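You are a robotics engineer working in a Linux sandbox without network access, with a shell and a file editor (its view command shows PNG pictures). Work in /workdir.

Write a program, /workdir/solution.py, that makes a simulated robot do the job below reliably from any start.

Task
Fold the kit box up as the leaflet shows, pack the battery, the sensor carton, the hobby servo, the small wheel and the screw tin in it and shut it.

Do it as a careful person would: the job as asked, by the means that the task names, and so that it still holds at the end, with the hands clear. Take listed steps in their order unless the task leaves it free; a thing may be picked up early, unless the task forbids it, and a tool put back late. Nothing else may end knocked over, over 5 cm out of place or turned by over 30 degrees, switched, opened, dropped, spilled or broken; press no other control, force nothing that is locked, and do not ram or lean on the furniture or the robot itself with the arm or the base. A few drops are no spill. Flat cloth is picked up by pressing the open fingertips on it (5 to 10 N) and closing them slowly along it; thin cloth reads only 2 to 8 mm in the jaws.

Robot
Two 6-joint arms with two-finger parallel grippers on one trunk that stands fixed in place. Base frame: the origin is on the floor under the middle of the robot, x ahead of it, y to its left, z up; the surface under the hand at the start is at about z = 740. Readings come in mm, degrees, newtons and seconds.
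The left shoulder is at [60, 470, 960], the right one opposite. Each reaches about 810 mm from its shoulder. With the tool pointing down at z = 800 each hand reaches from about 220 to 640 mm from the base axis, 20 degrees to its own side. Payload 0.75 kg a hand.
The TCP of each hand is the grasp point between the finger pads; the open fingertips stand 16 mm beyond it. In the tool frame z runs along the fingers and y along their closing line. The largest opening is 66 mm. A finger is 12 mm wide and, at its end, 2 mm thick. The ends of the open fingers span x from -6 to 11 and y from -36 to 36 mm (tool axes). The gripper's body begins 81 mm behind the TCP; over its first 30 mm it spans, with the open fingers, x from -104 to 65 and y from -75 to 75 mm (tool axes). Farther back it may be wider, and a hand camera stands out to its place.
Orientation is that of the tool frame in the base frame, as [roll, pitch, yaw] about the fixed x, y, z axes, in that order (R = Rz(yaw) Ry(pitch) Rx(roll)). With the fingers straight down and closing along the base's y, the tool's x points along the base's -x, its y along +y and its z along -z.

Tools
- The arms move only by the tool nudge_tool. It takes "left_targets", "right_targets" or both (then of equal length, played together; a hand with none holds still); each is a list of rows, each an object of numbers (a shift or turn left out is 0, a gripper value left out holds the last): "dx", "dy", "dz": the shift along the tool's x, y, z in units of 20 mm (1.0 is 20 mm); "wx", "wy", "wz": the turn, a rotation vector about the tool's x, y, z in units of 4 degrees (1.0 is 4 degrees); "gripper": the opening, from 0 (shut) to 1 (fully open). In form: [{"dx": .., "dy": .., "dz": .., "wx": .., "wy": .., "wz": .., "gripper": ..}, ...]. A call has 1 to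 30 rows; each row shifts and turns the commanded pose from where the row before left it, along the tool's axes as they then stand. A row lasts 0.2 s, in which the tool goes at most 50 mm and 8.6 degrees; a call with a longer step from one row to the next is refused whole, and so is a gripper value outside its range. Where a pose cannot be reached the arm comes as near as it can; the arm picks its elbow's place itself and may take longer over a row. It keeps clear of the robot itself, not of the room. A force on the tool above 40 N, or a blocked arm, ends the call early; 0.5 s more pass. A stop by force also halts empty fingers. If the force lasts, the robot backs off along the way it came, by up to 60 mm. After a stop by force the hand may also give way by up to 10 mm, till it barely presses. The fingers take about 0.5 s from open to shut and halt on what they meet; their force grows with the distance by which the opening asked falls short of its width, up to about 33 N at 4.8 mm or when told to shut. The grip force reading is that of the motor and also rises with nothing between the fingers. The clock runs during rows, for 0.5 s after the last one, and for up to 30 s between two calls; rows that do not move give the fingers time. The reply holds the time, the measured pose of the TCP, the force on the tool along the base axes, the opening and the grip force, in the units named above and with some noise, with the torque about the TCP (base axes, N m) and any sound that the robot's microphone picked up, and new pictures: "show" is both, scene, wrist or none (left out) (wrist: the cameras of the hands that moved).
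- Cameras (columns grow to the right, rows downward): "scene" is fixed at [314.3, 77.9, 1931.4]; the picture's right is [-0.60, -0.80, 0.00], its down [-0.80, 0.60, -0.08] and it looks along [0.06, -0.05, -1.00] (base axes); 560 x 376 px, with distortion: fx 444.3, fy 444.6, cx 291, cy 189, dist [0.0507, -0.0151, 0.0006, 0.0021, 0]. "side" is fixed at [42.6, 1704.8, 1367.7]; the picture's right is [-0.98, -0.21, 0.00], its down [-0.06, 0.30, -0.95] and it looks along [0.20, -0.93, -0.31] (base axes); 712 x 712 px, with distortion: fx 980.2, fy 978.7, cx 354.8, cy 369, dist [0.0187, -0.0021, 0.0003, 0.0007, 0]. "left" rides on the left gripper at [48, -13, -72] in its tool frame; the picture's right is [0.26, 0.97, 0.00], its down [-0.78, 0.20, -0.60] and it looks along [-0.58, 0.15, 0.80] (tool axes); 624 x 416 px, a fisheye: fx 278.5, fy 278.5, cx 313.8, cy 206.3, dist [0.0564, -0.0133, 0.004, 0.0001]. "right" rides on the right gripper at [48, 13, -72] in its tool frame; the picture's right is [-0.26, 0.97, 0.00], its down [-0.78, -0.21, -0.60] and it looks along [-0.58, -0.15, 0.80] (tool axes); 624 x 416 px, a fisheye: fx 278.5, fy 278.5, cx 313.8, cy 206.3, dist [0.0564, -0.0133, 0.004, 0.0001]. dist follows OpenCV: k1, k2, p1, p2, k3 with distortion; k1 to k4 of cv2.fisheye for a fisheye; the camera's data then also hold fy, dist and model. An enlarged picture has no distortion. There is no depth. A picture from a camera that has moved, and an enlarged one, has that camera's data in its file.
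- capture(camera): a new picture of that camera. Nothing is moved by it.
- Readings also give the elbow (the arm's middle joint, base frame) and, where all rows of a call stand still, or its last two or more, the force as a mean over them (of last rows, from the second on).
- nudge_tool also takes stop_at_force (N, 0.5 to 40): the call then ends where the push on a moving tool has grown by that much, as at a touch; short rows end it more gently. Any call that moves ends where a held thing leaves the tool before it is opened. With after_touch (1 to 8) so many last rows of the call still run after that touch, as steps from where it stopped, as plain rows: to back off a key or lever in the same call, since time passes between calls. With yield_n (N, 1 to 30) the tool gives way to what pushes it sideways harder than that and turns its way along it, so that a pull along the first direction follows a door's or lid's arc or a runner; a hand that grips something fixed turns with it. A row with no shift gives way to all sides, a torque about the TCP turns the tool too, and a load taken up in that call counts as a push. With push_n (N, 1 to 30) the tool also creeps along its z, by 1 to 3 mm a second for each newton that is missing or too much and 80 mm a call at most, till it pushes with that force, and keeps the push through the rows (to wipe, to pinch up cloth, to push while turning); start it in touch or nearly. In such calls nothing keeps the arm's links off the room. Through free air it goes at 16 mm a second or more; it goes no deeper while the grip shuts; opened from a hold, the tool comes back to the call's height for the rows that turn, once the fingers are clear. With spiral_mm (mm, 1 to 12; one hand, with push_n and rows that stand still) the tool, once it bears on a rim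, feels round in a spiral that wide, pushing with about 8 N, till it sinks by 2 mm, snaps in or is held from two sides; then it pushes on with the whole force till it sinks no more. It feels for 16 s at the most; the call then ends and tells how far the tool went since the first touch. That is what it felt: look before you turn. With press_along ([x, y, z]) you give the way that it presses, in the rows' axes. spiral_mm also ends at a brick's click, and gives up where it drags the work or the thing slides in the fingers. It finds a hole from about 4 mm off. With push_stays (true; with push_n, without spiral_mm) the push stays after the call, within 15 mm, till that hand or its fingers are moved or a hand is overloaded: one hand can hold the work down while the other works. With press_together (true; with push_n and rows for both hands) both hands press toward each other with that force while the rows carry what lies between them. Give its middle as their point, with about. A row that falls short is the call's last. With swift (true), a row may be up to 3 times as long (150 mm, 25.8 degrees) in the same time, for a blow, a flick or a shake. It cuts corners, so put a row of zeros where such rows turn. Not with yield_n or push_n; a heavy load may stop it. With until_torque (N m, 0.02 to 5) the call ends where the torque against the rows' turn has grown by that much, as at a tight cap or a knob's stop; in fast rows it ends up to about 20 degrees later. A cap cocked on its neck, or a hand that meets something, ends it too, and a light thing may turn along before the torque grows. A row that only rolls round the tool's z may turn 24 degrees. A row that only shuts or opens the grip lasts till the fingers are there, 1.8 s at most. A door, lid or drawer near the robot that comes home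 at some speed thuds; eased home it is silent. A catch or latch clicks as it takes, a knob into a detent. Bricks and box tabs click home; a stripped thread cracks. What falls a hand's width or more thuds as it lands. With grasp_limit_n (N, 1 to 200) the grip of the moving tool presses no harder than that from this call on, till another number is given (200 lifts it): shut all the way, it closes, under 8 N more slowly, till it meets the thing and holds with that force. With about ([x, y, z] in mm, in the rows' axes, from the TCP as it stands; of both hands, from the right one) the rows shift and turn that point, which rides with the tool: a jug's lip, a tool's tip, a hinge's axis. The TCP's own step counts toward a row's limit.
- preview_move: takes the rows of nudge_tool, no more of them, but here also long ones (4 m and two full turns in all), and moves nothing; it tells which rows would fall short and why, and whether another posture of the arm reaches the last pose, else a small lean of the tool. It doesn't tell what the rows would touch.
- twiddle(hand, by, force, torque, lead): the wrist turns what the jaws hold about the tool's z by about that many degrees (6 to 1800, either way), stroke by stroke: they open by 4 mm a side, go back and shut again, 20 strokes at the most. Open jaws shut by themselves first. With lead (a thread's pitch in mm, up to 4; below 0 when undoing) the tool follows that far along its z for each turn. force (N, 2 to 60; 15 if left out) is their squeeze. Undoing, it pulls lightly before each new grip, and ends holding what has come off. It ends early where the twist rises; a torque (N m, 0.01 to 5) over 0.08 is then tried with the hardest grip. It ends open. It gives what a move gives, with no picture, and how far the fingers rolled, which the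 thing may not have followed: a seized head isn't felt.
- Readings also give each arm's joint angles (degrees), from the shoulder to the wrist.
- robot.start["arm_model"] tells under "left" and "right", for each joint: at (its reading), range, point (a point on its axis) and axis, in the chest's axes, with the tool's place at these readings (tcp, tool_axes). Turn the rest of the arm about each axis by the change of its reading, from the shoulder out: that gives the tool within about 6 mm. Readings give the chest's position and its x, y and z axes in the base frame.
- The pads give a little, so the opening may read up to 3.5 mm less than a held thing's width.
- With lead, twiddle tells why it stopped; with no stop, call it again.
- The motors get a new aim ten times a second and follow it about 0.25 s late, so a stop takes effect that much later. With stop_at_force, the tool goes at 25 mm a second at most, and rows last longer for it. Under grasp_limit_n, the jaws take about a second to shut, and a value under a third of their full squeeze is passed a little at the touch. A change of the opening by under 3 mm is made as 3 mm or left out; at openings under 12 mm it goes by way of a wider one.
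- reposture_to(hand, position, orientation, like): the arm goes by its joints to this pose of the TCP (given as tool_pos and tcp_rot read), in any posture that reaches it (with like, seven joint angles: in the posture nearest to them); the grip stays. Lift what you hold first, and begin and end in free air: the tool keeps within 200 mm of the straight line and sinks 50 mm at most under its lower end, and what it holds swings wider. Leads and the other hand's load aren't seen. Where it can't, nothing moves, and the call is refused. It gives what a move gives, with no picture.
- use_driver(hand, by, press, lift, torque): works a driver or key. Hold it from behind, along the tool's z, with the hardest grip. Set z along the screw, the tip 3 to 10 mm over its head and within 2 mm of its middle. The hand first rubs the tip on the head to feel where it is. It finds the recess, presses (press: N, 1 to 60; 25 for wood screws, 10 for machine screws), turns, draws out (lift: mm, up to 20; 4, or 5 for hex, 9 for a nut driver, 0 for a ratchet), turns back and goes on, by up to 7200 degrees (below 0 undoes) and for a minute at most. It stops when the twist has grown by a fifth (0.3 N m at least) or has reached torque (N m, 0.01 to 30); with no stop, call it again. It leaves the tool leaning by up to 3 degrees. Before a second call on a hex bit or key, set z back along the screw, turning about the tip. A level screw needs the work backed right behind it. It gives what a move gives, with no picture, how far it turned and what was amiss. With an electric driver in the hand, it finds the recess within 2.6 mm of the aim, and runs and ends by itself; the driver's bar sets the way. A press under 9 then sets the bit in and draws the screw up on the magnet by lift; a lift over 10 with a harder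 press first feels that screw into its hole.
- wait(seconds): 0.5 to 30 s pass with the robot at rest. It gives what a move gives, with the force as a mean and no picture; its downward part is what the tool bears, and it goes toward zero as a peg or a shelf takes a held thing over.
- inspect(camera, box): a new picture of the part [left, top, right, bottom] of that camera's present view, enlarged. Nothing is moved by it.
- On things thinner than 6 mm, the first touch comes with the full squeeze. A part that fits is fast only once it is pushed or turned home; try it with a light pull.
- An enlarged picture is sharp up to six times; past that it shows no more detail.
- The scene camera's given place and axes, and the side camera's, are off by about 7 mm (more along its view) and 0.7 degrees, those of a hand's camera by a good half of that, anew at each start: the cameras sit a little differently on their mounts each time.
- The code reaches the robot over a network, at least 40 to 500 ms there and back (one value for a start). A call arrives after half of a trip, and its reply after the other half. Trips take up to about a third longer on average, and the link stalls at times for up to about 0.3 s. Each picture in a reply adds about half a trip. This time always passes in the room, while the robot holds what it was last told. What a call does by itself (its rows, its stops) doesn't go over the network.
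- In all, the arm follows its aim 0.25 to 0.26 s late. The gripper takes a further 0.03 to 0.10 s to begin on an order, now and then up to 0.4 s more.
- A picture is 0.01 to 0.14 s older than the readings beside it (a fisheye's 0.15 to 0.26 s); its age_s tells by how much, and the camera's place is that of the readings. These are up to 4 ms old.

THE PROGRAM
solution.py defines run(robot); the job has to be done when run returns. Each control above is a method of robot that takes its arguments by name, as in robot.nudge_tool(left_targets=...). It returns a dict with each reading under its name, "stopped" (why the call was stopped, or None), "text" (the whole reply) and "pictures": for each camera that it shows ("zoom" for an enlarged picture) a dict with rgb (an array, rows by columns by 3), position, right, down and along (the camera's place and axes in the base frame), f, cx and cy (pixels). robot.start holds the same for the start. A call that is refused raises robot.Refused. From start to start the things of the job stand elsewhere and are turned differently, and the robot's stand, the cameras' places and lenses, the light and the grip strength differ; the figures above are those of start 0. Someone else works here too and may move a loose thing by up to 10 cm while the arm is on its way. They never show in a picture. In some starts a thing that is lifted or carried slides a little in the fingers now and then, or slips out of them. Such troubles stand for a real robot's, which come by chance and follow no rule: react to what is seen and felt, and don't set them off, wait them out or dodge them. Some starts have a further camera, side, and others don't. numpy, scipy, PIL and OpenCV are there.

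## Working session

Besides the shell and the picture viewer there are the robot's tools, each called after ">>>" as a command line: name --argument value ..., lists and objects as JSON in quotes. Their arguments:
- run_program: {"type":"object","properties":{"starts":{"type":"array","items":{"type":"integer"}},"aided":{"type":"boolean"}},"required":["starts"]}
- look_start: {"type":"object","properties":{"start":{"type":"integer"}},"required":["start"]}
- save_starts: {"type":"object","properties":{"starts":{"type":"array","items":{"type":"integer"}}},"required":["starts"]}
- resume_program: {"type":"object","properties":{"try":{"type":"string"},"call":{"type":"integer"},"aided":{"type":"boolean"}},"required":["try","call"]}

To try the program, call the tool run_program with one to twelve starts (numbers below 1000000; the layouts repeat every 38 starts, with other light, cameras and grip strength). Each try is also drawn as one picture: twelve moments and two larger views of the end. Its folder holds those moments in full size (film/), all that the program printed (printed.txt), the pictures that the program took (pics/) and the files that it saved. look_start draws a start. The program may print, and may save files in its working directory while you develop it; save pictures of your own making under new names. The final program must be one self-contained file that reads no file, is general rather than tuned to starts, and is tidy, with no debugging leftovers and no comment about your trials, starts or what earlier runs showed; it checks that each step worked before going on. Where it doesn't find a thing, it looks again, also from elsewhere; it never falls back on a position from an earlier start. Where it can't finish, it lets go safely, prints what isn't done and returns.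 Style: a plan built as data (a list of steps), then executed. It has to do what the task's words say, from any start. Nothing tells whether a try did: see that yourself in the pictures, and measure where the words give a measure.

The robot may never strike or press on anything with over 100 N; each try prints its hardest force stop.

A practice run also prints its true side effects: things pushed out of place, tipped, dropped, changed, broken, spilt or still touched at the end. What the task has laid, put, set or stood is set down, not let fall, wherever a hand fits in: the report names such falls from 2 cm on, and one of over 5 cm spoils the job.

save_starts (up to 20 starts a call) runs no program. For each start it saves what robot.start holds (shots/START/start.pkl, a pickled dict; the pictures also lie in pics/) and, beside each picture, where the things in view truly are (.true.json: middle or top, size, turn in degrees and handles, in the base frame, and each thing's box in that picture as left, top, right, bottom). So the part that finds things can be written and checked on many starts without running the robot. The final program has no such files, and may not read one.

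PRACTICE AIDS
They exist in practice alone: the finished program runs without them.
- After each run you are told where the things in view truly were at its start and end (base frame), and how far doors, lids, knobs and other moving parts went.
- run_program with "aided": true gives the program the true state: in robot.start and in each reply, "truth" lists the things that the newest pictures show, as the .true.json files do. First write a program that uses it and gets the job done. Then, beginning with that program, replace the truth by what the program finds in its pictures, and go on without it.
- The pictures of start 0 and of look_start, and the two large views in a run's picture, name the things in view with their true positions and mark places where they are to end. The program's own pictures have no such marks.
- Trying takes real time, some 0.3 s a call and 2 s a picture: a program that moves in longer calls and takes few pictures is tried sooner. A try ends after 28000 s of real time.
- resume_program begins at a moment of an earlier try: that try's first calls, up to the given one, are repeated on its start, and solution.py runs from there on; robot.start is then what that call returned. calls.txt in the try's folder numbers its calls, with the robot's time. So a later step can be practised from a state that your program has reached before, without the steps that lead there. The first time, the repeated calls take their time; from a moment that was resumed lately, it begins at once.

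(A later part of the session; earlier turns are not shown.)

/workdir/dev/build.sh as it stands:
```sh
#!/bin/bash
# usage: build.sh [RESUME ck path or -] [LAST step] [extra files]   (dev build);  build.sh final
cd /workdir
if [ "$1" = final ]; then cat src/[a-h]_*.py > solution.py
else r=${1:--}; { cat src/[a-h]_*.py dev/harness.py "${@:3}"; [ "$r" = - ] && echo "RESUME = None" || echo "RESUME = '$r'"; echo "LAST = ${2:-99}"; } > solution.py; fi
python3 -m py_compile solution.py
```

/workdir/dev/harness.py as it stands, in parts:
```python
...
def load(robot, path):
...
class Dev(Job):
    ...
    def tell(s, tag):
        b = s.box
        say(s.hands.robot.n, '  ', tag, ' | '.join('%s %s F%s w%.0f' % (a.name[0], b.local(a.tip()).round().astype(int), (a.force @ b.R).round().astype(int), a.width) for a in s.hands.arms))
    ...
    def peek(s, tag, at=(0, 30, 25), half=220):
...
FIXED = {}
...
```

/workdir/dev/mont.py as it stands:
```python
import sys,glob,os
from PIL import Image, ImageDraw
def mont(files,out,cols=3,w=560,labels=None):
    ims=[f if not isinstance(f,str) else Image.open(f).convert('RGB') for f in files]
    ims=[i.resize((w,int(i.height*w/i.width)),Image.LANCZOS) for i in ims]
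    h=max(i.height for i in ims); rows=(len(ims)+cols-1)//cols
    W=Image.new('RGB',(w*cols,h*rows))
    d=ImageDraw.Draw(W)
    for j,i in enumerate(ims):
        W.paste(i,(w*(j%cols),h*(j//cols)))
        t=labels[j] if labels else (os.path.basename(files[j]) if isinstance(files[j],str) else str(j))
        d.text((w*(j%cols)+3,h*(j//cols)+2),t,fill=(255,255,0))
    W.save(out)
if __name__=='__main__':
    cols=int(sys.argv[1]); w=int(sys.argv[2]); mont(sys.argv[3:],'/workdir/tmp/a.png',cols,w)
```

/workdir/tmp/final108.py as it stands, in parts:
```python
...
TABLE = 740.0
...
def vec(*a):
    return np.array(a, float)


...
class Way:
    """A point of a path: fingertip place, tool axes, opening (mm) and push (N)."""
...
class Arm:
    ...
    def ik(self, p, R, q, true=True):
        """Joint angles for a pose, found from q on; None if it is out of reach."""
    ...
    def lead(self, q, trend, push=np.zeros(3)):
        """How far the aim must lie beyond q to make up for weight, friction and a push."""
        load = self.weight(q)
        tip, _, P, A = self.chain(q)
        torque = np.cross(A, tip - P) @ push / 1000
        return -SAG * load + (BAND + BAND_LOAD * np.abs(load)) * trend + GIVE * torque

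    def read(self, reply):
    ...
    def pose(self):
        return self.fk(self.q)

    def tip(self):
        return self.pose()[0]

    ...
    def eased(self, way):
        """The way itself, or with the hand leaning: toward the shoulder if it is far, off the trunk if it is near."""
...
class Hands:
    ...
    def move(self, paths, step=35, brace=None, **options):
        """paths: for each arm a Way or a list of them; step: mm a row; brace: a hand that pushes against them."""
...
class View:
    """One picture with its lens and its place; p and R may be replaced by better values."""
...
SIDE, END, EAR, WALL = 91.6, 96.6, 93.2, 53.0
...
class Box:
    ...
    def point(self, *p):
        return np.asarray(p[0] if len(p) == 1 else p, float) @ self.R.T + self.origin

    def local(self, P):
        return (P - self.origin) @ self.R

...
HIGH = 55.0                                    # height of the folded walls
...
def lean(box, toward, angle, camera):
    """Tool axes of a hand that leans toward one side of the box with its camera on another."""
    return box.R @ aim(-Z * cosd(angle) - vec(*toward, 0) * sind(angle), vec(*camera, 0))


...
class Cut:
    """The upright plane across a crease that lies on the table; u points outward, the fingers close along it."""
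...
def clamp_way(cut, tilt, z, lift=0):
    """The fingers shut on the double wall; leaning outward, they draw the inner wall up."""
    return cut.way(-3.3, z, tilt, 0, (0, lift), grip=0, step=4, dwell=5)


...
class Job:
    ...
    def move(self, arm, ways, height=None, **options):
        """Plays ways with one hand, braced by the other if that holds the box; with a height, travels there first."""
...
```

```bash
cd /workdir; cp tmp/final108.py solution.py; cat runs/111_start246/out.txt | cut -c1-700 | head -5; python3 dev/mont.py 3 624 runs/111_start246/{left,right}.jpg runs/111_start246/p*.jpg; for r in 076_start14 076_start40 080_start22 083_start35 106_start226 106_start231; do echo $r; sed -n '/== 8 fold down/,/== 9 /p' runs/$r/out.txt | grep -v look | cut -c1-150; done
```

```text
{'stopped': None, 'clock': 310.0, 'left_tool_pos': [441.4, 141.4, 777.5], 'left_tcp_rot': [179.0, -1.6, -178.1], 'left_force': [2.4, -3.0, -2.8], 'left_mean force': [2.43, -2.52, -3.89], 'left_ft_torque': [-0.12, -0.1, 0.05], 'left_gripper_width': 8.7, 'left_gripper_force': 14.6, 'left_joint angles': [40.6, 44.6, 0.0, 76.4, 0.5, 60.8, 42.2], 'left_elbow': [251.8, 305.0, 1132.0], 'right_tool_pos': [323.1, 133.4, 807.9], 'right_tcp_rot': [-179.6, -23.0, 84.5], 'right_force': [-1.0, -3.6, 25.6], 'right_mean force': [0.75, -1.14, 28.48], 'right_ft_torque': [0.41, -0.06, -0.03], 'right_gripper_width': 0.0, 'right_gripper_force': 22.4, 'right_joint angles': [63.9, 61.2, 0.0, 40.6, 9.9, 57.1, 155.4
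97    now l [-36 -96  21] F[-2  3 -4] w9 | r [ 85 -92  52] F[-1  1 28] w0
left front=90 top=61 inner=118 Rs=92 Rbe=-39 Ls=90 Lbe=-42
right front=90 top=61 inner=118 Rs=92 Rbe=-39 Ls=90 Lbe=-42
100   peek a front=90 top=61 inner=118 Rs=92 Rfe=90 Rbe=-39 Ls=90 Lfe=90 Lbe=-42
076_start14
112 == 8 fold down the inner wall t=396
117    miss [-3.6  1.8  9.2] l [-49 -92  25] F[ 3 -2  6] w9 | r [ 4 75  3] F[-1 -1 22] w0
118    miss [-0.4  0.3  0.1] l [-45 -93  25] F[-6  6 -3] w9 | r [ 5 74  3] F[-1 -3 22] w0
119    miss [ 4.8 -0.9 -0.5] l [-45 -96  25] F[-3  2 -4] w9 | r [ 80 -91  56] F[-1 -1 30] w0
121    miss [-1.6 -0.9  2.4] l [-47 -94  28] F[ 2 -2  1] w9 | r [  5 102 126] F[-3 -3 -1] w0
122    miss [ 4.9 -0.6  1.3] l [-47 -95  27] F[ 1 -1 -2] w9 | r [ 80 -95  57] F[ 1  4 27] w0
124    miss [-0.7 -2.4 -1.1] l [-46 -96  26] F[-4  3  1] w9 | r [  1 102 132] F[-3 -3 -1] w0
125 !! {'heard': 'click, click'}
125    miss [ 6.8  1.1 -4.7] l [-46 -98  25] F[-2  1 -3] w9 | r [ 82 -89  51] F[-1  0 28] w0
128 == 9 fold in the far back ear t=464
076_start40
120 == 8 fold down the inner wall t=386
125    miss [-0.   4.9  6.9] l [-45 -88  23] F[ 4 -3  7] w20 | r [ 3 71  3] F[-2 -2 24] w0
127    miss [ 0.1 -0.4  0. ] l [-45 -94  25] F[ 3 -3  3] w9 | r [ 3 71  3] F[-1 -1 23] w0
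128 !! {'heard': 'click, click'}
128    miss [ 3.  -1.6 -1. ] l [-45 -94  25] F[ 2 -2  1] w10 | r [ 78 -92  55] F[-1  1 30] w0
131 == 9 fold in the far back ear t=434
080_start22
79 == 8 fold down the inner wall t=284
84    miss [-1.6  6.1  6.6] l [-47 -87  23] F[ 4 -4  8] w20 | r [-2 75  3] F[-1 -1 24] w0
86    miss [-1.6  0.5  0. ] l [-47 -93  24] F[ 2 -2  2] w9 | r [-2 75  3] F[ 0  0 25] w0
87 !! {'heard': 'click, click'}
87    miss [ 1.4  0.3 -2.2] l [-47 -93  24] F[ 1 -1  0] w10 | r [ 76 -90  54] F[ 0  4 30] w0
90 == 9 fold in the far back ear t=334
083_start35
114 == 8 fold down the inner wall t=384
119    miss [-0.7  4.8  7. ] l [-46 -88  23] F[ 5 -3  8] w20 | r [ 0 71  3] F[ 1  2 23] w0
122    miss [-0.6 -0.5 -0. ] l [-46 -94  27] F[ 4 -3 -1] w9 | r [ 0 71  3] F[ 1  2 26] w0
123 !! {'heard': 'click, click'}
123    miss [ 2.8 -0.3 -1.8] l [-47 -94  27] F[ 2 -2 -2] w10 | r [ 78 -91  54] F[ 3  8 26] w0
126 == 9 fold in the far back ear t=440
106_start226
94 == 8 fold down the inner wall t=318
99    miss [-1.2  5.4  6.7] l [-2 75  4] F[ 3 -5 22] w0 | r [ 44 -88  23] F[-5 -3  8] w21
102    miss [-1.9  0.  -0. ] l [-2 75  4] F[ 1 -2 23] w0 | r [ 43 -93  26] F[-3 -2  3] w9
103 !! {'heard': 'click, click'}
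103    miss [-4.6  2.1 -2.8] l [-80 -88  53] F[ 0  4 27] w0 | r [ 44 -94  25] F[-2 -1  1] w10
106 == 9 fold in the far back ear t=374
106_start231
92 == 8 fold down the inner wall t=318
97    miss [-0.5  4.5  5.9] l [-46 -89  22] F[ 4 -3  7] w21 | r [ 2 71  4] F[-2 -2 25] w0
99    miss [-0.  -0.7 -0.1] l [-45 -94  23] F[ 3 -3  1] w9 | r [ 2 71  4] F[-2 -2 24] w0
100 !! {'heard': 'click, click'}
100    miss [ 4.2 -1.1 -1.7] l [-46 -95  23] F[ 2 -3  1] w10 | r [ 79 -92  54] F[-1  1 31] w0
103 == 9 fold in the far back ear t=367
```

View /workdir/tmp/a.png

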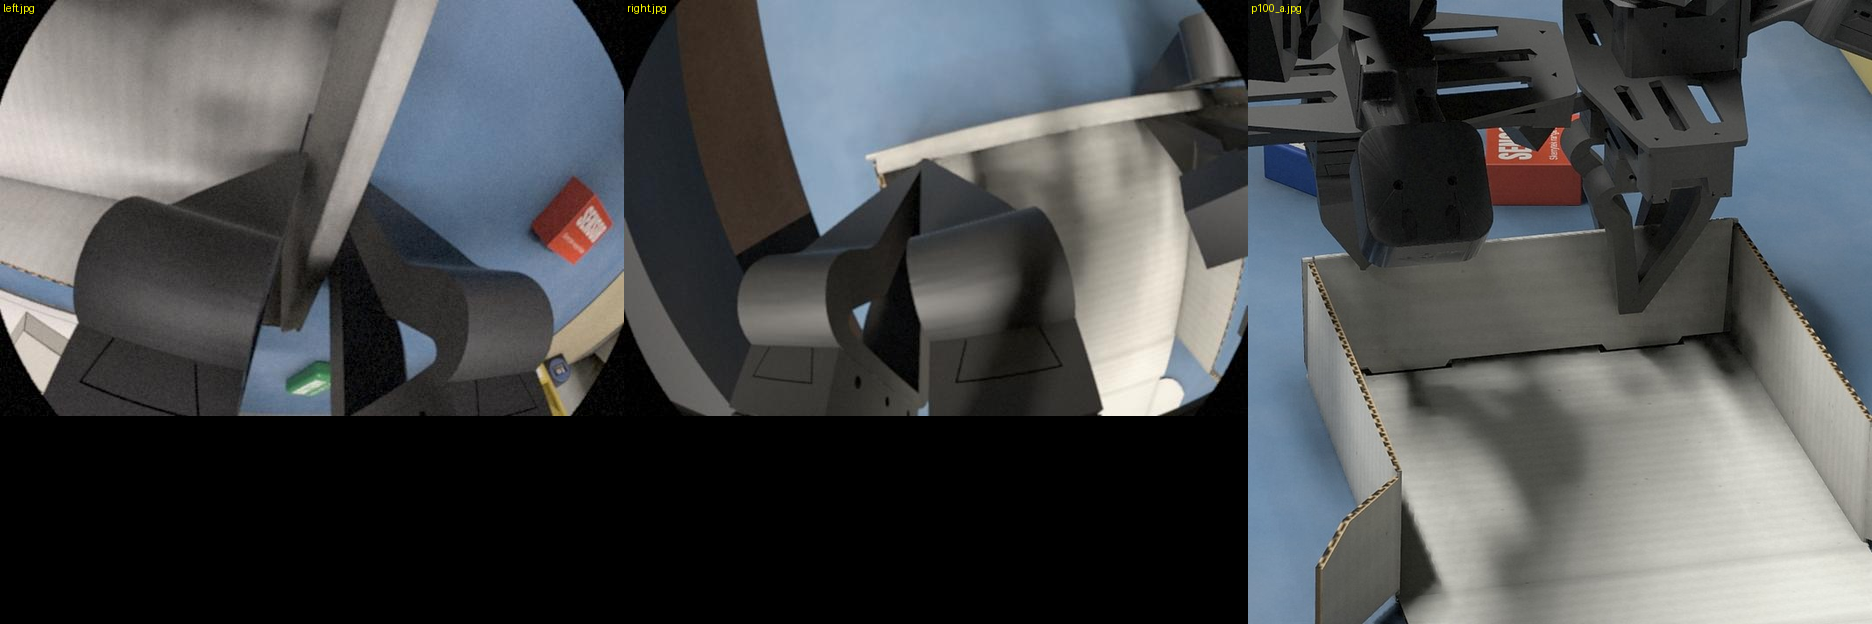

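```bash
cd /workdir; cat > dev/x32.py <<'EOF'

def setup(robot):
    job, first = load(robot, '109_start246/ck_97.pkl')
    FIXED.update(pickle.load(open('/workdir/runs/109_start246/fixed.pkl', 'rb')))
    for c, d in FIXED.items(): FIXED[c] = View.__new__(View); FIXED[c].__dict__.update(d[1])
    for a in job.hands.arms: a.read(robot.start)
    box = job.box; box.at = vec(389, 53, 178.5); box.fold.update(front=52, top=35, inner=65)
    cut = Cut(box, (-job.near * 45, -END), (0, -1), (job.near, 0))
    f, r = job.front, job.rear
    w = clamp_way(cut, -4, 21); q = f.ik(w.p, w.R, f.q); f.trend = np.sign(q - f.q); f.push = np.zeros(3); f.aimed = q + f.lead(q, f.trend); f.grip = 0; f.goal = w.p, w.R
    r.aimed = r.q + r.lead(r.q, r.trend, r.push); r.goal = r.pose()
    job.tell('now')
    return job, cut

def run(robot):
    job, cut = setup(robot); arm = job.front
    pk = lambda t: (job.tell(t), job.peek(t, (0, -90, 30), 130))
    pk('start')
    z = arm.tip()[2] - TABLE
    job.move(arm, clamp_way(cut, -4, z), grasp_limit_n=13); pk('light')
    for force in (10, 18, 26):
        job.move(arm, clamp_way(cut, -4, arm.tip()[2] - TABLE - 1, -force)); pk('down%d' % force)
EOF
dev/build.sh - 9 dev/x32.py
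```

```text
(no output)
```

>>> resume_program --try "108_start246" --call 87 --aided true

```text
start 246: the program ran to its end; ended at 310 s after 9 calls; force stops 0; side effects: kit box is still touched; kit box front is still touched; kit box inner is still touched; picture: runs/112_start246/film.png
truly, at the start (base frame, mm): kit box middle [379.0, 17.0, 741.0], turned 164.0 degrees; battery middle [686.0, 201.0, 749.0], turned 162.0 degrees; kit box inside top [378.0, 16.0, 743.0], turned 164.0 degrees; sensor carton middle [447.0, 329.0, 750.0], turned 76.0 degrees; hobby servo middle [354.0, 357.0, 750.0], turned -56.0 degrees; small wheel middle [413.0, -456.0, 750.0], turned -141.0 degrees; screw tin middle [250.0, -398.0, 750.0], turned 13.0 degrees; kit box lid middle [314.0, -215.0, 741.0], turned to 0.0 degrees (shut 90.0, open 0.0); kit box left lid wing middle [417.0, -247.0, 741.0], turned to 0.0 degrees (shut 90.0, open 0.0); kit box back wall middle [346.0, -101.0, 741.0], turned to -0.0 degrees (shut 90.0, open 0.0); kit box left back ear middle [459.0, -132.0, 741.0], turned to 0.0 degrees (shut 90.0, open 0.0); kit box inner wall middle [428.0, 193.0, 741.0], turned to -0.0 degrees (shut 90.0, open 0.0); kit box wall top middle [420.0, 165.0, 741.0], turned to -0.0 degrees (shut 90.0, open 0.0); kit box right front ear middle [298.0, 167.0, 741.0], turned to -0.0 degrees (shut 90.0, open 0.0); kit box front wall middle [412.0, 136.0, 741.0], turned to -0.0 degrees (shut 90.0, open 0.0); kit box right lid wing middle [209.0, -189.0, 741.0], turned to 0.0 degrees (shut 90.0, open 0.0)
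truly, at the end (base frame, mm): kit box middle [393.0, 49.0, 741.0], turned 178.0 degrees; battery middle [686.0, 201.0, 749.0], turned 162.0 degrees; kit box inside top [393.0, 48.0, 743.0], turned 178.0 degrees; sensor carton middle [447.0, 329.0, 750.0], turned 76.0 degrees; hobby servo middle [354.0, 357.0, 750.0], turned -56.0 degrees; small wheel middle [413.0, -456.0, 750.0], turned -141.0 degrees; screw tin middle [250.0, -398.0, 750.0], turned 13.0 degrees; kit box left front ear middle [459.0, 140.0, 768.0], turned to 90.0 degrees (shut 90.0, open 0.0); kit box back wall middle [388.0, -74.0, 742.0], turned to 0.1 degrees (shut 90.0, open 0.0); kit box front wall middle [397.0, 146.0, 768.0], turned to 90.4 degrees (shut 90.0, open 0.0); kit box inner wall middle [397.0, 139.0, 772.0], turned to 118.4 degrees (shut 90.0, open 0.0); kit box wall top middle [397.0, 142.0, 796.0], turned to 61.1 degrees (shut 90.0, open 0.0); kit box left side middle [485.0, 46.0, 768.0], turned to 89.7 degrees (shut 90.0, open 0.0); kit box right front ear middle [335.0, 145.0, 767.0], turned to 90.0 degrees (shut 90.0, open 0.0); kit box right back ear middle [279.0, -62.0, 768.0], turned to -39.3 degrees (shut 90.0, open 0.0); kit box left back ear middle [500.0, -70.0, 768.0], turned to -41.7 degrees (shut 90.0, open 0.0)
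truly, parts that move: kit box lid turns from 90 (shut) to 0 (open) degrees: 0 at the start, -0.1 to 0 on the way, -0.1 at the end; kit box left lid wing turns from 90 (shut) to 0 (open) degrees: 0 at the start, 0 to 0 on the way, 0 at the end; kit box back wall turns from 90 (shut) to 0 (open) degrees: -0 at the start, -0 to 0.1 on the way, 0.1 at the end; kit box left back ear turns from 90 (shut) to 0 (open) degrees: 0 at the start, -41.7 to 0 on the way, -41.7 at the end; kit box inner wall turns from 90 (shut) to 0 (open) degrees: -0 at the start, -0 to 122.4 on the way, 118.4 at the end; kit box wall top turns from 90 (shut) to 0 (open) degrees: -0 at the start, -0 to 61.1 on the way, 61.1 at the end; kit box right front ear turns from 90 (shut) to 0 (open) degrees: -0 at the start, -0 to 90 on the way, 90 at the end; kit box front wall turns from 90 (shut) to 0 (open) degrees: -0 at the start, -0 to 90.6 on the way, 90.4 at the end
```

```bash
cd /workdir; cp tmp/final108.py solution.py; cat runs/112_start246/out.txt | cut -c1-200
```

```text
97    now l [-48 -91  21] F[ 5 -4 10] w8 | r [ 3 73  2] F[-3 -4 14] w0
97    start l [-48 -91  21] F[ 5 -4 10] w8 | r [ 3 73  2] F[-3 -4 14] w0
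98   peek start front=91 top=57 inner=122 Rfe=90 Rbe=-39 Ls=90 Lfe=90 Lbe=-42
99    miss [-2.8  2.3 -0.3] l [-48 -91  20] F[ 3 -2  8] w9 | r [ 3 73  2] F[-2 -3 15] w0
99    light l [-48 -91  20] F[ 3 -2  8] w9 | r [ 3 73  2] F[-2 -3 15] w0
100   peek light front=90 top=59 inner=120 Rfe=90 Rbe=-39 Ls=90 Lfe=90 Lbe=-42
101    miss [-3.1  2.5 -2. ] l [-48 -91  17] F[ 2 -2 17] w9 | r [ 3 73  2] F[-3 -4 15] w0
101    down10 l [-48 -91  17] F[ 2 -2 17] w9 | r [ 3 73  2] F[-3 -4 15] w0
102   peek down10 front=90 top=60 inner=120 Rfe=90 Rbe=-39 Ls=90 Lfe=90 Lbe=-42
103    miss [-2.8  2.6 -7.2] l [-48 -91   9] F[-3  4 16] w9 | r [ 3 73  2] F[-1 -3 17] w0
103    down18 l [-48 -91   9] F[-3  4 16] w9 | r [ 3 73  2] F[-1 -3 17] w0
104   peek down18 front=90 top=60 inner=119 Rfe=90 Rbe=-39 Ls=90 Lfe=90 Lbe=-42
105    miss [-1.1  2.6 -5.2] l [-46 -91   3] F[-3  4 25] w9 | r [ 3 73  2] F[-3 -4 15] w0
105    down26 l [-46 -91   3] F[-3  4 25] w9 | r [ 3 73  2] F[-3 -4 15] w0
106   peek down26 front=90 top=61 inner=118 Rfe=90 Rbe=-39 Ls=90 Lfe=90 Lbe=-42
```

```bash
cd /workdir; cat > dev/x33.py <<'EOF'

def run(robot):
    job, cut = setup(robot); arm = job.front; box = job.box; rear = job.rear
    pk = lambda t: (job.tell(t), job.peek(t, (0, -90, 30), 130))
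    z = arm.tip()[2] - TABLE
    job.move(arm, clamp_way(cut, -4, z), grasp_limit_n=13)
    y = box.local(arm.tip())[1] + 3
    p = box.point(job.near * 75, y, HIGH + 2)
    R = rear.eased(Way(p + Z * 25, lean(box, (0, 1), 22, (0, -1)))).R
    job.move(rear, [Way(p + Z * 25, R, 0), Way(p + Z * 8, R, step=8, dwell=1),
                    Way(p, R, push=box.R @ vec(0, -2, -14), step=1.5),
                    Way(p - Z, R, push=box.R @ vec(0, -3, -27), step=.5, dwell=5)], 80)
    pk('pressed')
    for force in (8, 14):
        job.hands.move({arm: clamp_way(cut, -4, arm.tip()[2] - TABLE - 2, -force)}); pk('down%d' % force)
    job.hands.move({arm: clamp_way(cut, -4, arm.tip()[2] - TABLE)}, grasp_limit_n=7); pk('7N')
    job.hands.move({arm: clamp_way(cut, -4, arm.tip()[2] - TABLE)}, grasp_limit_n=4); pk('4N')
EOF
dev/build.sh - 9 dev/x32.py dev/x33.py
```

```text
(no output)
```

>>> resume_program --try "108_start246" --call 87 --aided true

```text
start 246: the program ran to its end; ended at 318 s after 11 calls; force stops 0; side effects: kit box front is still touched; kit box roll is still touched; kit box inner is still touched; picture: runs/113_start246/film.png
truly, at the start (base frame, mm): kit box middle [379.0, 17.0, 741.0], turned 164.0 degrees; battery middle [686.0, 201.0, 749.0], turned 162.0 degrees; kit box inside top [378.0, 16.0, 743.0], turned 164.0 degrees; sensor carton middle [447.0, 329.0, 750.0], turned 76.0 degrees; hobby servo middle [354.0, 357.0, 750.0], turned -56.0 degrees; small wheel middle [413.0, -456.0, 750.0], turned -141.0 degrees; screw tin middle [250.0, -398.0, 750.0], turned 13.0 degrees; kit box lid middle [314.0, -215.0, 741.0], turned to 0.0 degrees (shut 90.0, open 0.0); kit box left lid wing middle [417.0, -247.0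, 741.0], turned to 0.0 degrees (shut 90.0, open 0.0); kit box back wall middle [346.0, -101.0, 741.0], turned to -0.0 degrees (shut 90.0, open 0.0); kit box left back ear middle [459.0, -132.0, 741.0], turned to 0.0 degrees (shut 90.0, open 0.0); kit box inner wall middle [428.0, 193.0, 741.0], turned to -0.0 degrees (shut 90.0, open 0.0); kit box wall top middle [420.0, 165.0, 741.0], turned to -0.0 degrees (shut 90.0, open 0.0); kit box right front ear middle [298.0, 167.0, 741.0], turned to -0.0 degrees (shut 90.0, open 0.0); kit box front wall middle [412.0, 136.0, 741.0], turned to -0.0 degrees (shut 90.0, open 0.0); kit box right lid wing middle [209.0, -189.0, 741.0], turned to 0.0 degrees (shut 90.0, open 0.0)
truly, at the end (base frame, mm): kit box middle [393.0, 49.0, 742.0], turned 178.0 degrees; battery middle [686.0, 201.0, 749.0], turned 162.0 degrees; kit box inside top [393.0, 48.0, 743.0], turned 178.0 degrees; sensor carton middle [447.0, 329.0, 750.0], turned 76.0 degrees; hobby servo middle [354.0, 357.0, 750.0], turned -56.0 degrees; small wheel middle [413.0, -456.0, 750.0], turned -141.0 degrees; screw tin middle [250.0, -398.0, 750.0], turned 13.0 degrees; kit box left front ear middle [459.0, 140.0, 768.0], turned to 89.6 degrees (shut 90.0, open 0.0); kit box inner wall middle [397.0, 139.0, 769.0], turned to 100.2 degrees (shut 90.0, open 0.0); kit box front wall middle [397.0, 146.0, 768.0], turned to 89.9 degrees (shut 90.0, open 0.0); kit box wall top middle [397.0, 142.0, 795.0], turned to 80.2 degrees (shut 90.0, open 0.0); kit box right side middle [303.0, 53.0, 768.0], turned to 91.4 degrees (shut 90.0, open 0.0); kit box left side middle [485.0, 46.0, 768.0], turned to 89.7 degrees (shut 90.0, open 0.0); kit box right back ear middle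 [279.0, -62.0, 769.0], turned to -39.3 degrees (shut 90.0, open 0.0); kit box left back ear middle [500.0, -70.0, 768.0], turned to -41.7 degrees (shut 90.0, open 0.0); kit box back wall middle [388.0, -74.0, 742.0], turned to -0.1 degrees (shut 90.0, open 0.0)
truly, parts that move: kit box lid turns from 90 (shut) to 0 (open) degrees: 0 at the start, -0.1 to 0 on the way, -0.1 at the end; kit box left lid wing turns from 90 (shut) to 0 (open) degrees: 0 at the start, 0 to 0 on the way, 0 at the end; kit box back wall turns from 90 (shut) to 0 (open) degrees: -0 at the start, -0.1 to 0.1 on the way, -0.1 at the end; kit box left back ear turns from 90 (shut) to 0 (open) degrees: 0 at the start, -41.7 to 0 on the way, -41.7 at the end; kit box inner wall turns from 90 (shut) to 0 (open) degrees: -0 at the start, -0 to 122.4 on the way, 100.2 at the end; kit box wall top turns from 90 (shut) to 0 (open) degrees: -0 at the start, -0 to 80.2 on the way, 80.2 at the end; kit box right front ear turns from 90 (shut) to 0 (open) degrees: -0 at the start, -0 to 89.9 on the way, 89.8 at the end; kit box front wall turns from 90 (shut) to 0 (open) degrees: -0 at the start, -0 to 90.6 on the way, 89.9 at the end
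```

```bash
cd /workdir; cp tmp/final108.py solution.py; cat runs/113_start246/out.txt | cut -c1-200
```

```text
97    now l [-48 -91  21] F[ 5 -4 10] w8 | r [ 3 73  2] F[-3 -4 14] w0
98    miss [-2.8  2.3 -0.3] l [-48 -91  20] F[ 3 -3  8] w9 | r [ 3 73  2] F[-2 -3 15] w0
99    miss [ 4.2  1.4 -4.1] l [-48 -91  20] F[ 1 -1  7] w9 | r [ 79 -87  52] F[ 0  1 24] w0
99    pressed l [-48 -91  20] F[ 1 -1  7] w9 | r [ 79 -87  52] F[ 0  1 24] w0
100   peek pressed front=90 top=62 inner=118 Rs=92 Rfe=90 Rbe=-39 Ls=90 Lfe=90 Lbe=-42
101    down8 l [-48 -91  19] F[ 2 -2 17] w9 | r [ 79 -86  51] F[-2 -1 22] w0
102   peek down8 front=90 top=68 inner=112 Rs=92 Rbe=-39 Ls=90 Lfe=90 Lbe=-42
103    down14 l [-48 -91  13] F[-2  2 16] w9 | r [ 79 -86  51] F[-2 -3 22] w0
104   peek down14 front=90 top=71 inner=109 Rs=92 Rbe=-39 Ls=90 Lfe=90 Lbe=-42
105    7N l [-47 -91  11] F[0 0 6] w10 | r [ 80 -86  51] F[-1  0 24] w0
106   peek 7N front=90 top=71 inner=109 Rs=92 Rbe=-39 Ls=90 Lfe=90 Lbe=-42
107 !! {'heard': 'click, click'}
107    4N l [-47 -91   9] F[ 2 -1  6] w10 | r [ 79 -86  50] F[-1  0 23] w0
108   peek 4N front=90 top=80 inner=100 Rs=91 Rbe=-39 Ls=90 Lfe=90 Lbe=-42
```

```bash
cd /workdir; cat > dev/x33.py <<'EOF'

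def run(robot):
    job, cut = setup(robot); arm = job.front; box = job.box; rear = job.rear
    pk = lambda t: (job.tell(t), job.peek(t, (0, -90, 30), 130))
    z = arm.tip()[2] - TABLE
    job.move(arm, clamp_way(cut, -4, z), grasp_limit_n=13)
    y = box.local(arm.tip())[1] + 0
    p = box.point(job.near * 75, y, HIGH + 2)
    R = rear.eased(Way(p + Z * 25, lean(box, (0, 1), 22, (0, -1)))).R
    job.move(rear, [Way(p + Z * 25, R, 0), Way(p + Z * 8, R, step=8, dwell=1),
                    Way(p, R, push=box.R @ vec(0, -2, -14), step=1.5),
                    Way(p - Z, R, push=box.R @ vec(0, -3, -27), step=.5, dwell=5)], 80)
    pk('pressed')
    for grip in (8, 5, 3, 2):
        job.hands.move({arm: clamp_way(cut, -4, arm.tip()[2] - TABLE - 1, -5)}, grasp_limit_n=grip); pk('%dN' % grip)
EOF
dev/build.sh - 9 dev/x32.py dev/x33.py
```

```text
(no output)
```

>>> resume_program --try "108_start246" --call 87 --aided true

```text
start 246: the program ran to its end; ended at 318 s after 11 calls; force stops 0; side effects: kit box is still touched; kit box front is still touched; kit box roll is still touched; kit box inner is still touched; picture: runs/114_start246/film.png
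truly, at the start (base frame, mm): kit box middle [379.0, 17.0, 741.0], turned 164.0 degrees; battery middle [686.0, 201.0, 749.0], turned 162.0 degrees; kit box inside top [378.0, 16.0, 743.0], turned 164.0 degrees; sensor carton middle [447.0, 329.0, 750.0], turned 76.0 degrees; hobby servo middle [354.0, 357.0, 750.0], turned -56.0 degrees; small wheel middle [413.0, -456.0, 750.0], turned -141.0 degrees; screw tin middle [250.0, -398.0, 750.0], turned 13.0 degrees; kit box lid middle [314.0, -215.0, 741.0], turned to 0.0 degrees (shut 90.0, open 0.0); kit box left lid wing middle [417.0, -247.0, 741.0], turned to 0.0 degrees (shut 90.0, open 0.0); kit box back wall middle [346.0, -101.0, 741.0], turned to -0.0 degrees (shut 90.0, open 0.0); kit box left back ear middle [459.0, -132.0, 741.0], turned to 0.0 degrees (shut 90.0, open 0.0); kit box inner wall middle [428.0, 193.0, 741.0], turned to -0.0 degrees (shut 90.0, open 0.0); kit box wall top middle [420.0, 165.0, 741.0], turned to -0.0 degrees (shut 90.0, open 0.0); kit box right front ear middle [298.0, 167.0, 741.0], turned to -0.0 degrees (shut 90.0, open 0.0); kit box front wall middle [412.0, 136.0, 741.0], turned to -0.0 degrees (shut 90.0, open 0.0); kit box right lid wing middle [209.0, -189.0, 741.0], turned to 0.0 degrees (shut 90.0, open 0.0)
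truly, at the end (base frame, mm): kit box middle [394.0, 50.0, 741.0], turned 178.0 degrees; battery middle [686.0, 201.0, 749.0], turned 162.0 degrees; kit box inside top [394.0, 48.0, 743.0], turned 178.0 degrees; sensor carton middle [447.0, 329.0, 750.0], turned 76.0 degrees; hobby servo middle [354.0, 357.0, 750.0], turned -56.0 degrees; small wheel middle [413.0, -456.0, 750.0], turned -141.0 degrees; screw tin middle [250.0, -398.0, 750.0], turned 13.0 degrees; kit box left front ear middle [460.0, 141.0, 768.0], turned to 90.0 degrees (shut 90.0, open 0.0); kit box front wall middle [397.0, 146.0, 768.0], turned to 90.5 degrees (shut 90.0, open 0.0); kit box inner wall middle [397.0, 140.0, 769.0], turned to 95.0 degrees (shut 90.0, open 0.0); kit box wall top middle [397.0, 142.0, 795.0], turned to 85.4 degrees (shut 90.0, open 0.0); kit box right side middle [303.0, 54.0, 768.0], turned to 91.4 degrees (shut 90.0, open 0.0); kit box left side middle [485.0, 46.0, 768.0], turned to 89.7 degrees (shut 90.0, open 0.0); kit box right back ear middle [280.0, -62.0, 768.0], turned to -39.3 degrees (shut 90.0, open 0.0); kit box left back ear middle [500.0, -70.0, 768.0], turned to -41.7 degrees (shut 90.0, open 0.0); kit box back wall middle [389.0, -73.0, 742.0], turned to -0.0 degrees (shut 90.0, open 0.0)
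truly, parts that move: kit box lid turns from 90 (shut) to 0 (open) degrees: 0 at the start, -0.1 to 0 on the way, -0.1 at the end; kit box left lid wing turns from 90 (shut) to 0 (open) degrees: 0 at the start, 0 to 0 on the way, 0 at the end; kit box back wall turns from 90 (shut) to 0 (open) degrees: -0 at the start, -1.2 to 0.1 on the way, -0 at the end; kit box left back ear turns from 90 (shut) to 0 (open) degrees: 0 at the start, -41.7 to 0 on the way, -41.7 at the end; kit box inner wall turns from 90 (shut) to 0 (open) degrees: -0 at the start, -0 to 122.4 on the way, 95 at the end; kit box wall top turns from 90 (shut) to 0 (open) degrees: -0 at the start, -0 to 85.4 on the way, 85.4 at the end; kit box right front ear turns from 90 (shut) to 0 (open) degrees: -0 at the start, -0 to 89.9 on the way, 89.6 at the end; kit box front wall turns from 90 (shut) to 0 (open) degrees: -0 at the start, -0 to 90.6 on the way, 90.5 at the end
```

```bash
cd /workdir; cp tmp/final108.py solution.py; cat runs/114_start246/out.txt | cut -c1-200; python3 -c "
import json
for l in open('runs/114_start246/log.jsonl'):
    d=json.loads(l)
    if d['call']=='nudge_tool': print(d['n'],d['left_gripper_width'],d['left_gripper_force'])"
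```

```text
97    now l [-48 -91  21] F[ 5 -4 10] w8 | r [ 3 73  2] F[-3 -4 14] w0
98    miss [-2.8  2.3 -0.3] l [-48 -91  20] F[ 3 -3  8] w9 | r [ 3 73  2] F[-2 -3 15] w0
99    miss [ 4.   0.7 -2.9] l [-48 -91  20] F[ 1 -1  8] w9 | r [ 79 -90  53] F[-1  0 27] w0
99    pressed l [-48 -91  20] F[ 1 -1  8] w9 | r [ 79 -90  53] F[-1  0 27] w0
100   peek pressed front=90 top=62 inner=118 Rs=92 Rfe=90 Rbe=-39 Ls=90 Lfe=90 Lbe=-42
101    8N l [-49 -91  18] F[ 0  0 10] w9 | r [ 79 -90  52] F[-1 -1 25] w0
102   peek 8N front=90 top=71 inner=110 back=-1 Rs=92 Rbe=-39 Ls=90 Lfe=90 Lbe=-42
103 !! {'heard': 'click, click'}
103    5N l [-48 -92  11] F[0 1 6] w10 | r [ 79 -89  51] F[-1 -1 25] w0
104   peek 5N front=90 top=81 inner=100 Rs=91 Rbe=-39 Ls=90 Lfe=90 Lbe=-42
105    3N l [-48 -92   5] F[-1  1  5] w10 | r [ 79 -89  51] F[-1  0 24] w0
106   peek 3N front=90 top=83 inner=98 Rs=91 Rbe=-39 Ls=90 Lfe=90 Lbe=-42
107    2N l [-48 -91   3] F[ 1  0 12] w10 | r [ 79 -88  50] F[ 0  2 22] w0
108   peek 2N front=90 top=85 inner=95 Rs=91 Rbe=-39 Ls=90 Lfe=90 Lbe=-42
98 8.7 14.0
99 9.0 14.4
101 9.3 8.2
103 9.6 5.1
105 9.9 2.4
107 9.6 2.4
```

```bash
cd /workdir; ls runs/108_start242/pics | grep png | tail -42 | tr '\n' ' '; tail -75 runs/108_start242/calls.txt | tr '\n' ';' | sed 's/ s nudge_tool//g'; sed -n 1,40p src/f_items.py | head -5; grep -n "Item(" src/f_items.py
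```

```text
274_right.png 275_left.png 276_left.png 280_right.png 287_right.png 288_left.png 289_left.png 290_right.png 291_right.png 296_left.png 302_left.png 303_right.png 304_left.png 305_right.png 306_right.png 311_left.png 317_left.png 318_right.png 319_right.png 320_right.png 321_right.png 322_left.png 330_right.png 331_right.png 338_right.png 339_right.png 340_right.png 344_scene.png 345_right.png 346_right.png 347_right.png 350_scene.png 351_right.png 352_right.png 353_right.png 354_left.png 362_left.png 363_left.png 370_left.png 371_left.png 372_right.png 373_right.png 248 813.0 s capture;249 814.1;250 816.5;251 817.7;252 819.1;253 822.3;254 822.5 s capture;255 823.9;256 825.3;257 829.8;258 831.4;259 833.5;260 835.5;261 842.3;262 842.6 s capture;263 843.8;264 846.1;265 847.3;266 848.9;267 852.1;268 852.4 s capture;269 853.8;270 857.3;271 862.3;272 867.1;273 869.7;274 876.9;275 879.2;276 889.5;277 893.5;278 900.3 s wait;279 904.7;280 907.3;281 912.2;282 920.0;283 926.8;284 929.9;285 936.7 s wait;286 940.8;287 943.2;288 948.0;289 955.9;290 967.2;291 969.0 s reposture_to;292 973.1 s reposture_to;293 973.3 s capture;294 977.5;295 982.3;296 990.7;297 1000.5 s reposture_to;298 1004.7 s reposture_to;299 1004.9 s capture;300 1009.1;301 1013.9;302 1022.0;303 1038.4;304 1045.5;305 1047.5;306 1054.5;307 1060.7;308 1062.9;309 1064.1;310 1068.1;311 1072.4;312 1077.8;313 1083.5;314 1085.9;315 1088.0;316 1096.8 s wait;317 1099.2;318 1101.8;319 1106.4;320 1109.6;321 1114.4;322 1118.2;

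# ---------------------------------------------------------------- the things to pack

TOP = ((-150, -700), (900, 750))               # corners of the region in which things are looked for
61:        return Item(self.name, (2 * half + 10, 50), THICK, None, marks, sure=.9, level=30)
127:    battery = Item('battery', (70, 37), 36, (-30, 0, False),
129:    carton = Item('sensor carton', (60, 44), 44, (36, 46, True),
131:    servo = Item('hobby servo', (44, 50), 40, (-37, 52, True),
134:    wheel = Item('small wheel', (54, 54), 54, (33, -44, True),
136:    tin = Item('screw tin', (48, 48), 47, (-36, -52, True),
139:    tin.on_card = [Item('lettering', (48, 48), 47, None, lettering, sure=.92), Outline(23.5)]
```

```bash
cd /workdir; python3 dev/mont.py 3 560 runs/108_start242/pics/{330_right,331_right,338_right,339_right,340_right,345_right,346_right,351_right,352_right}.png
```

```text
(no output)
```

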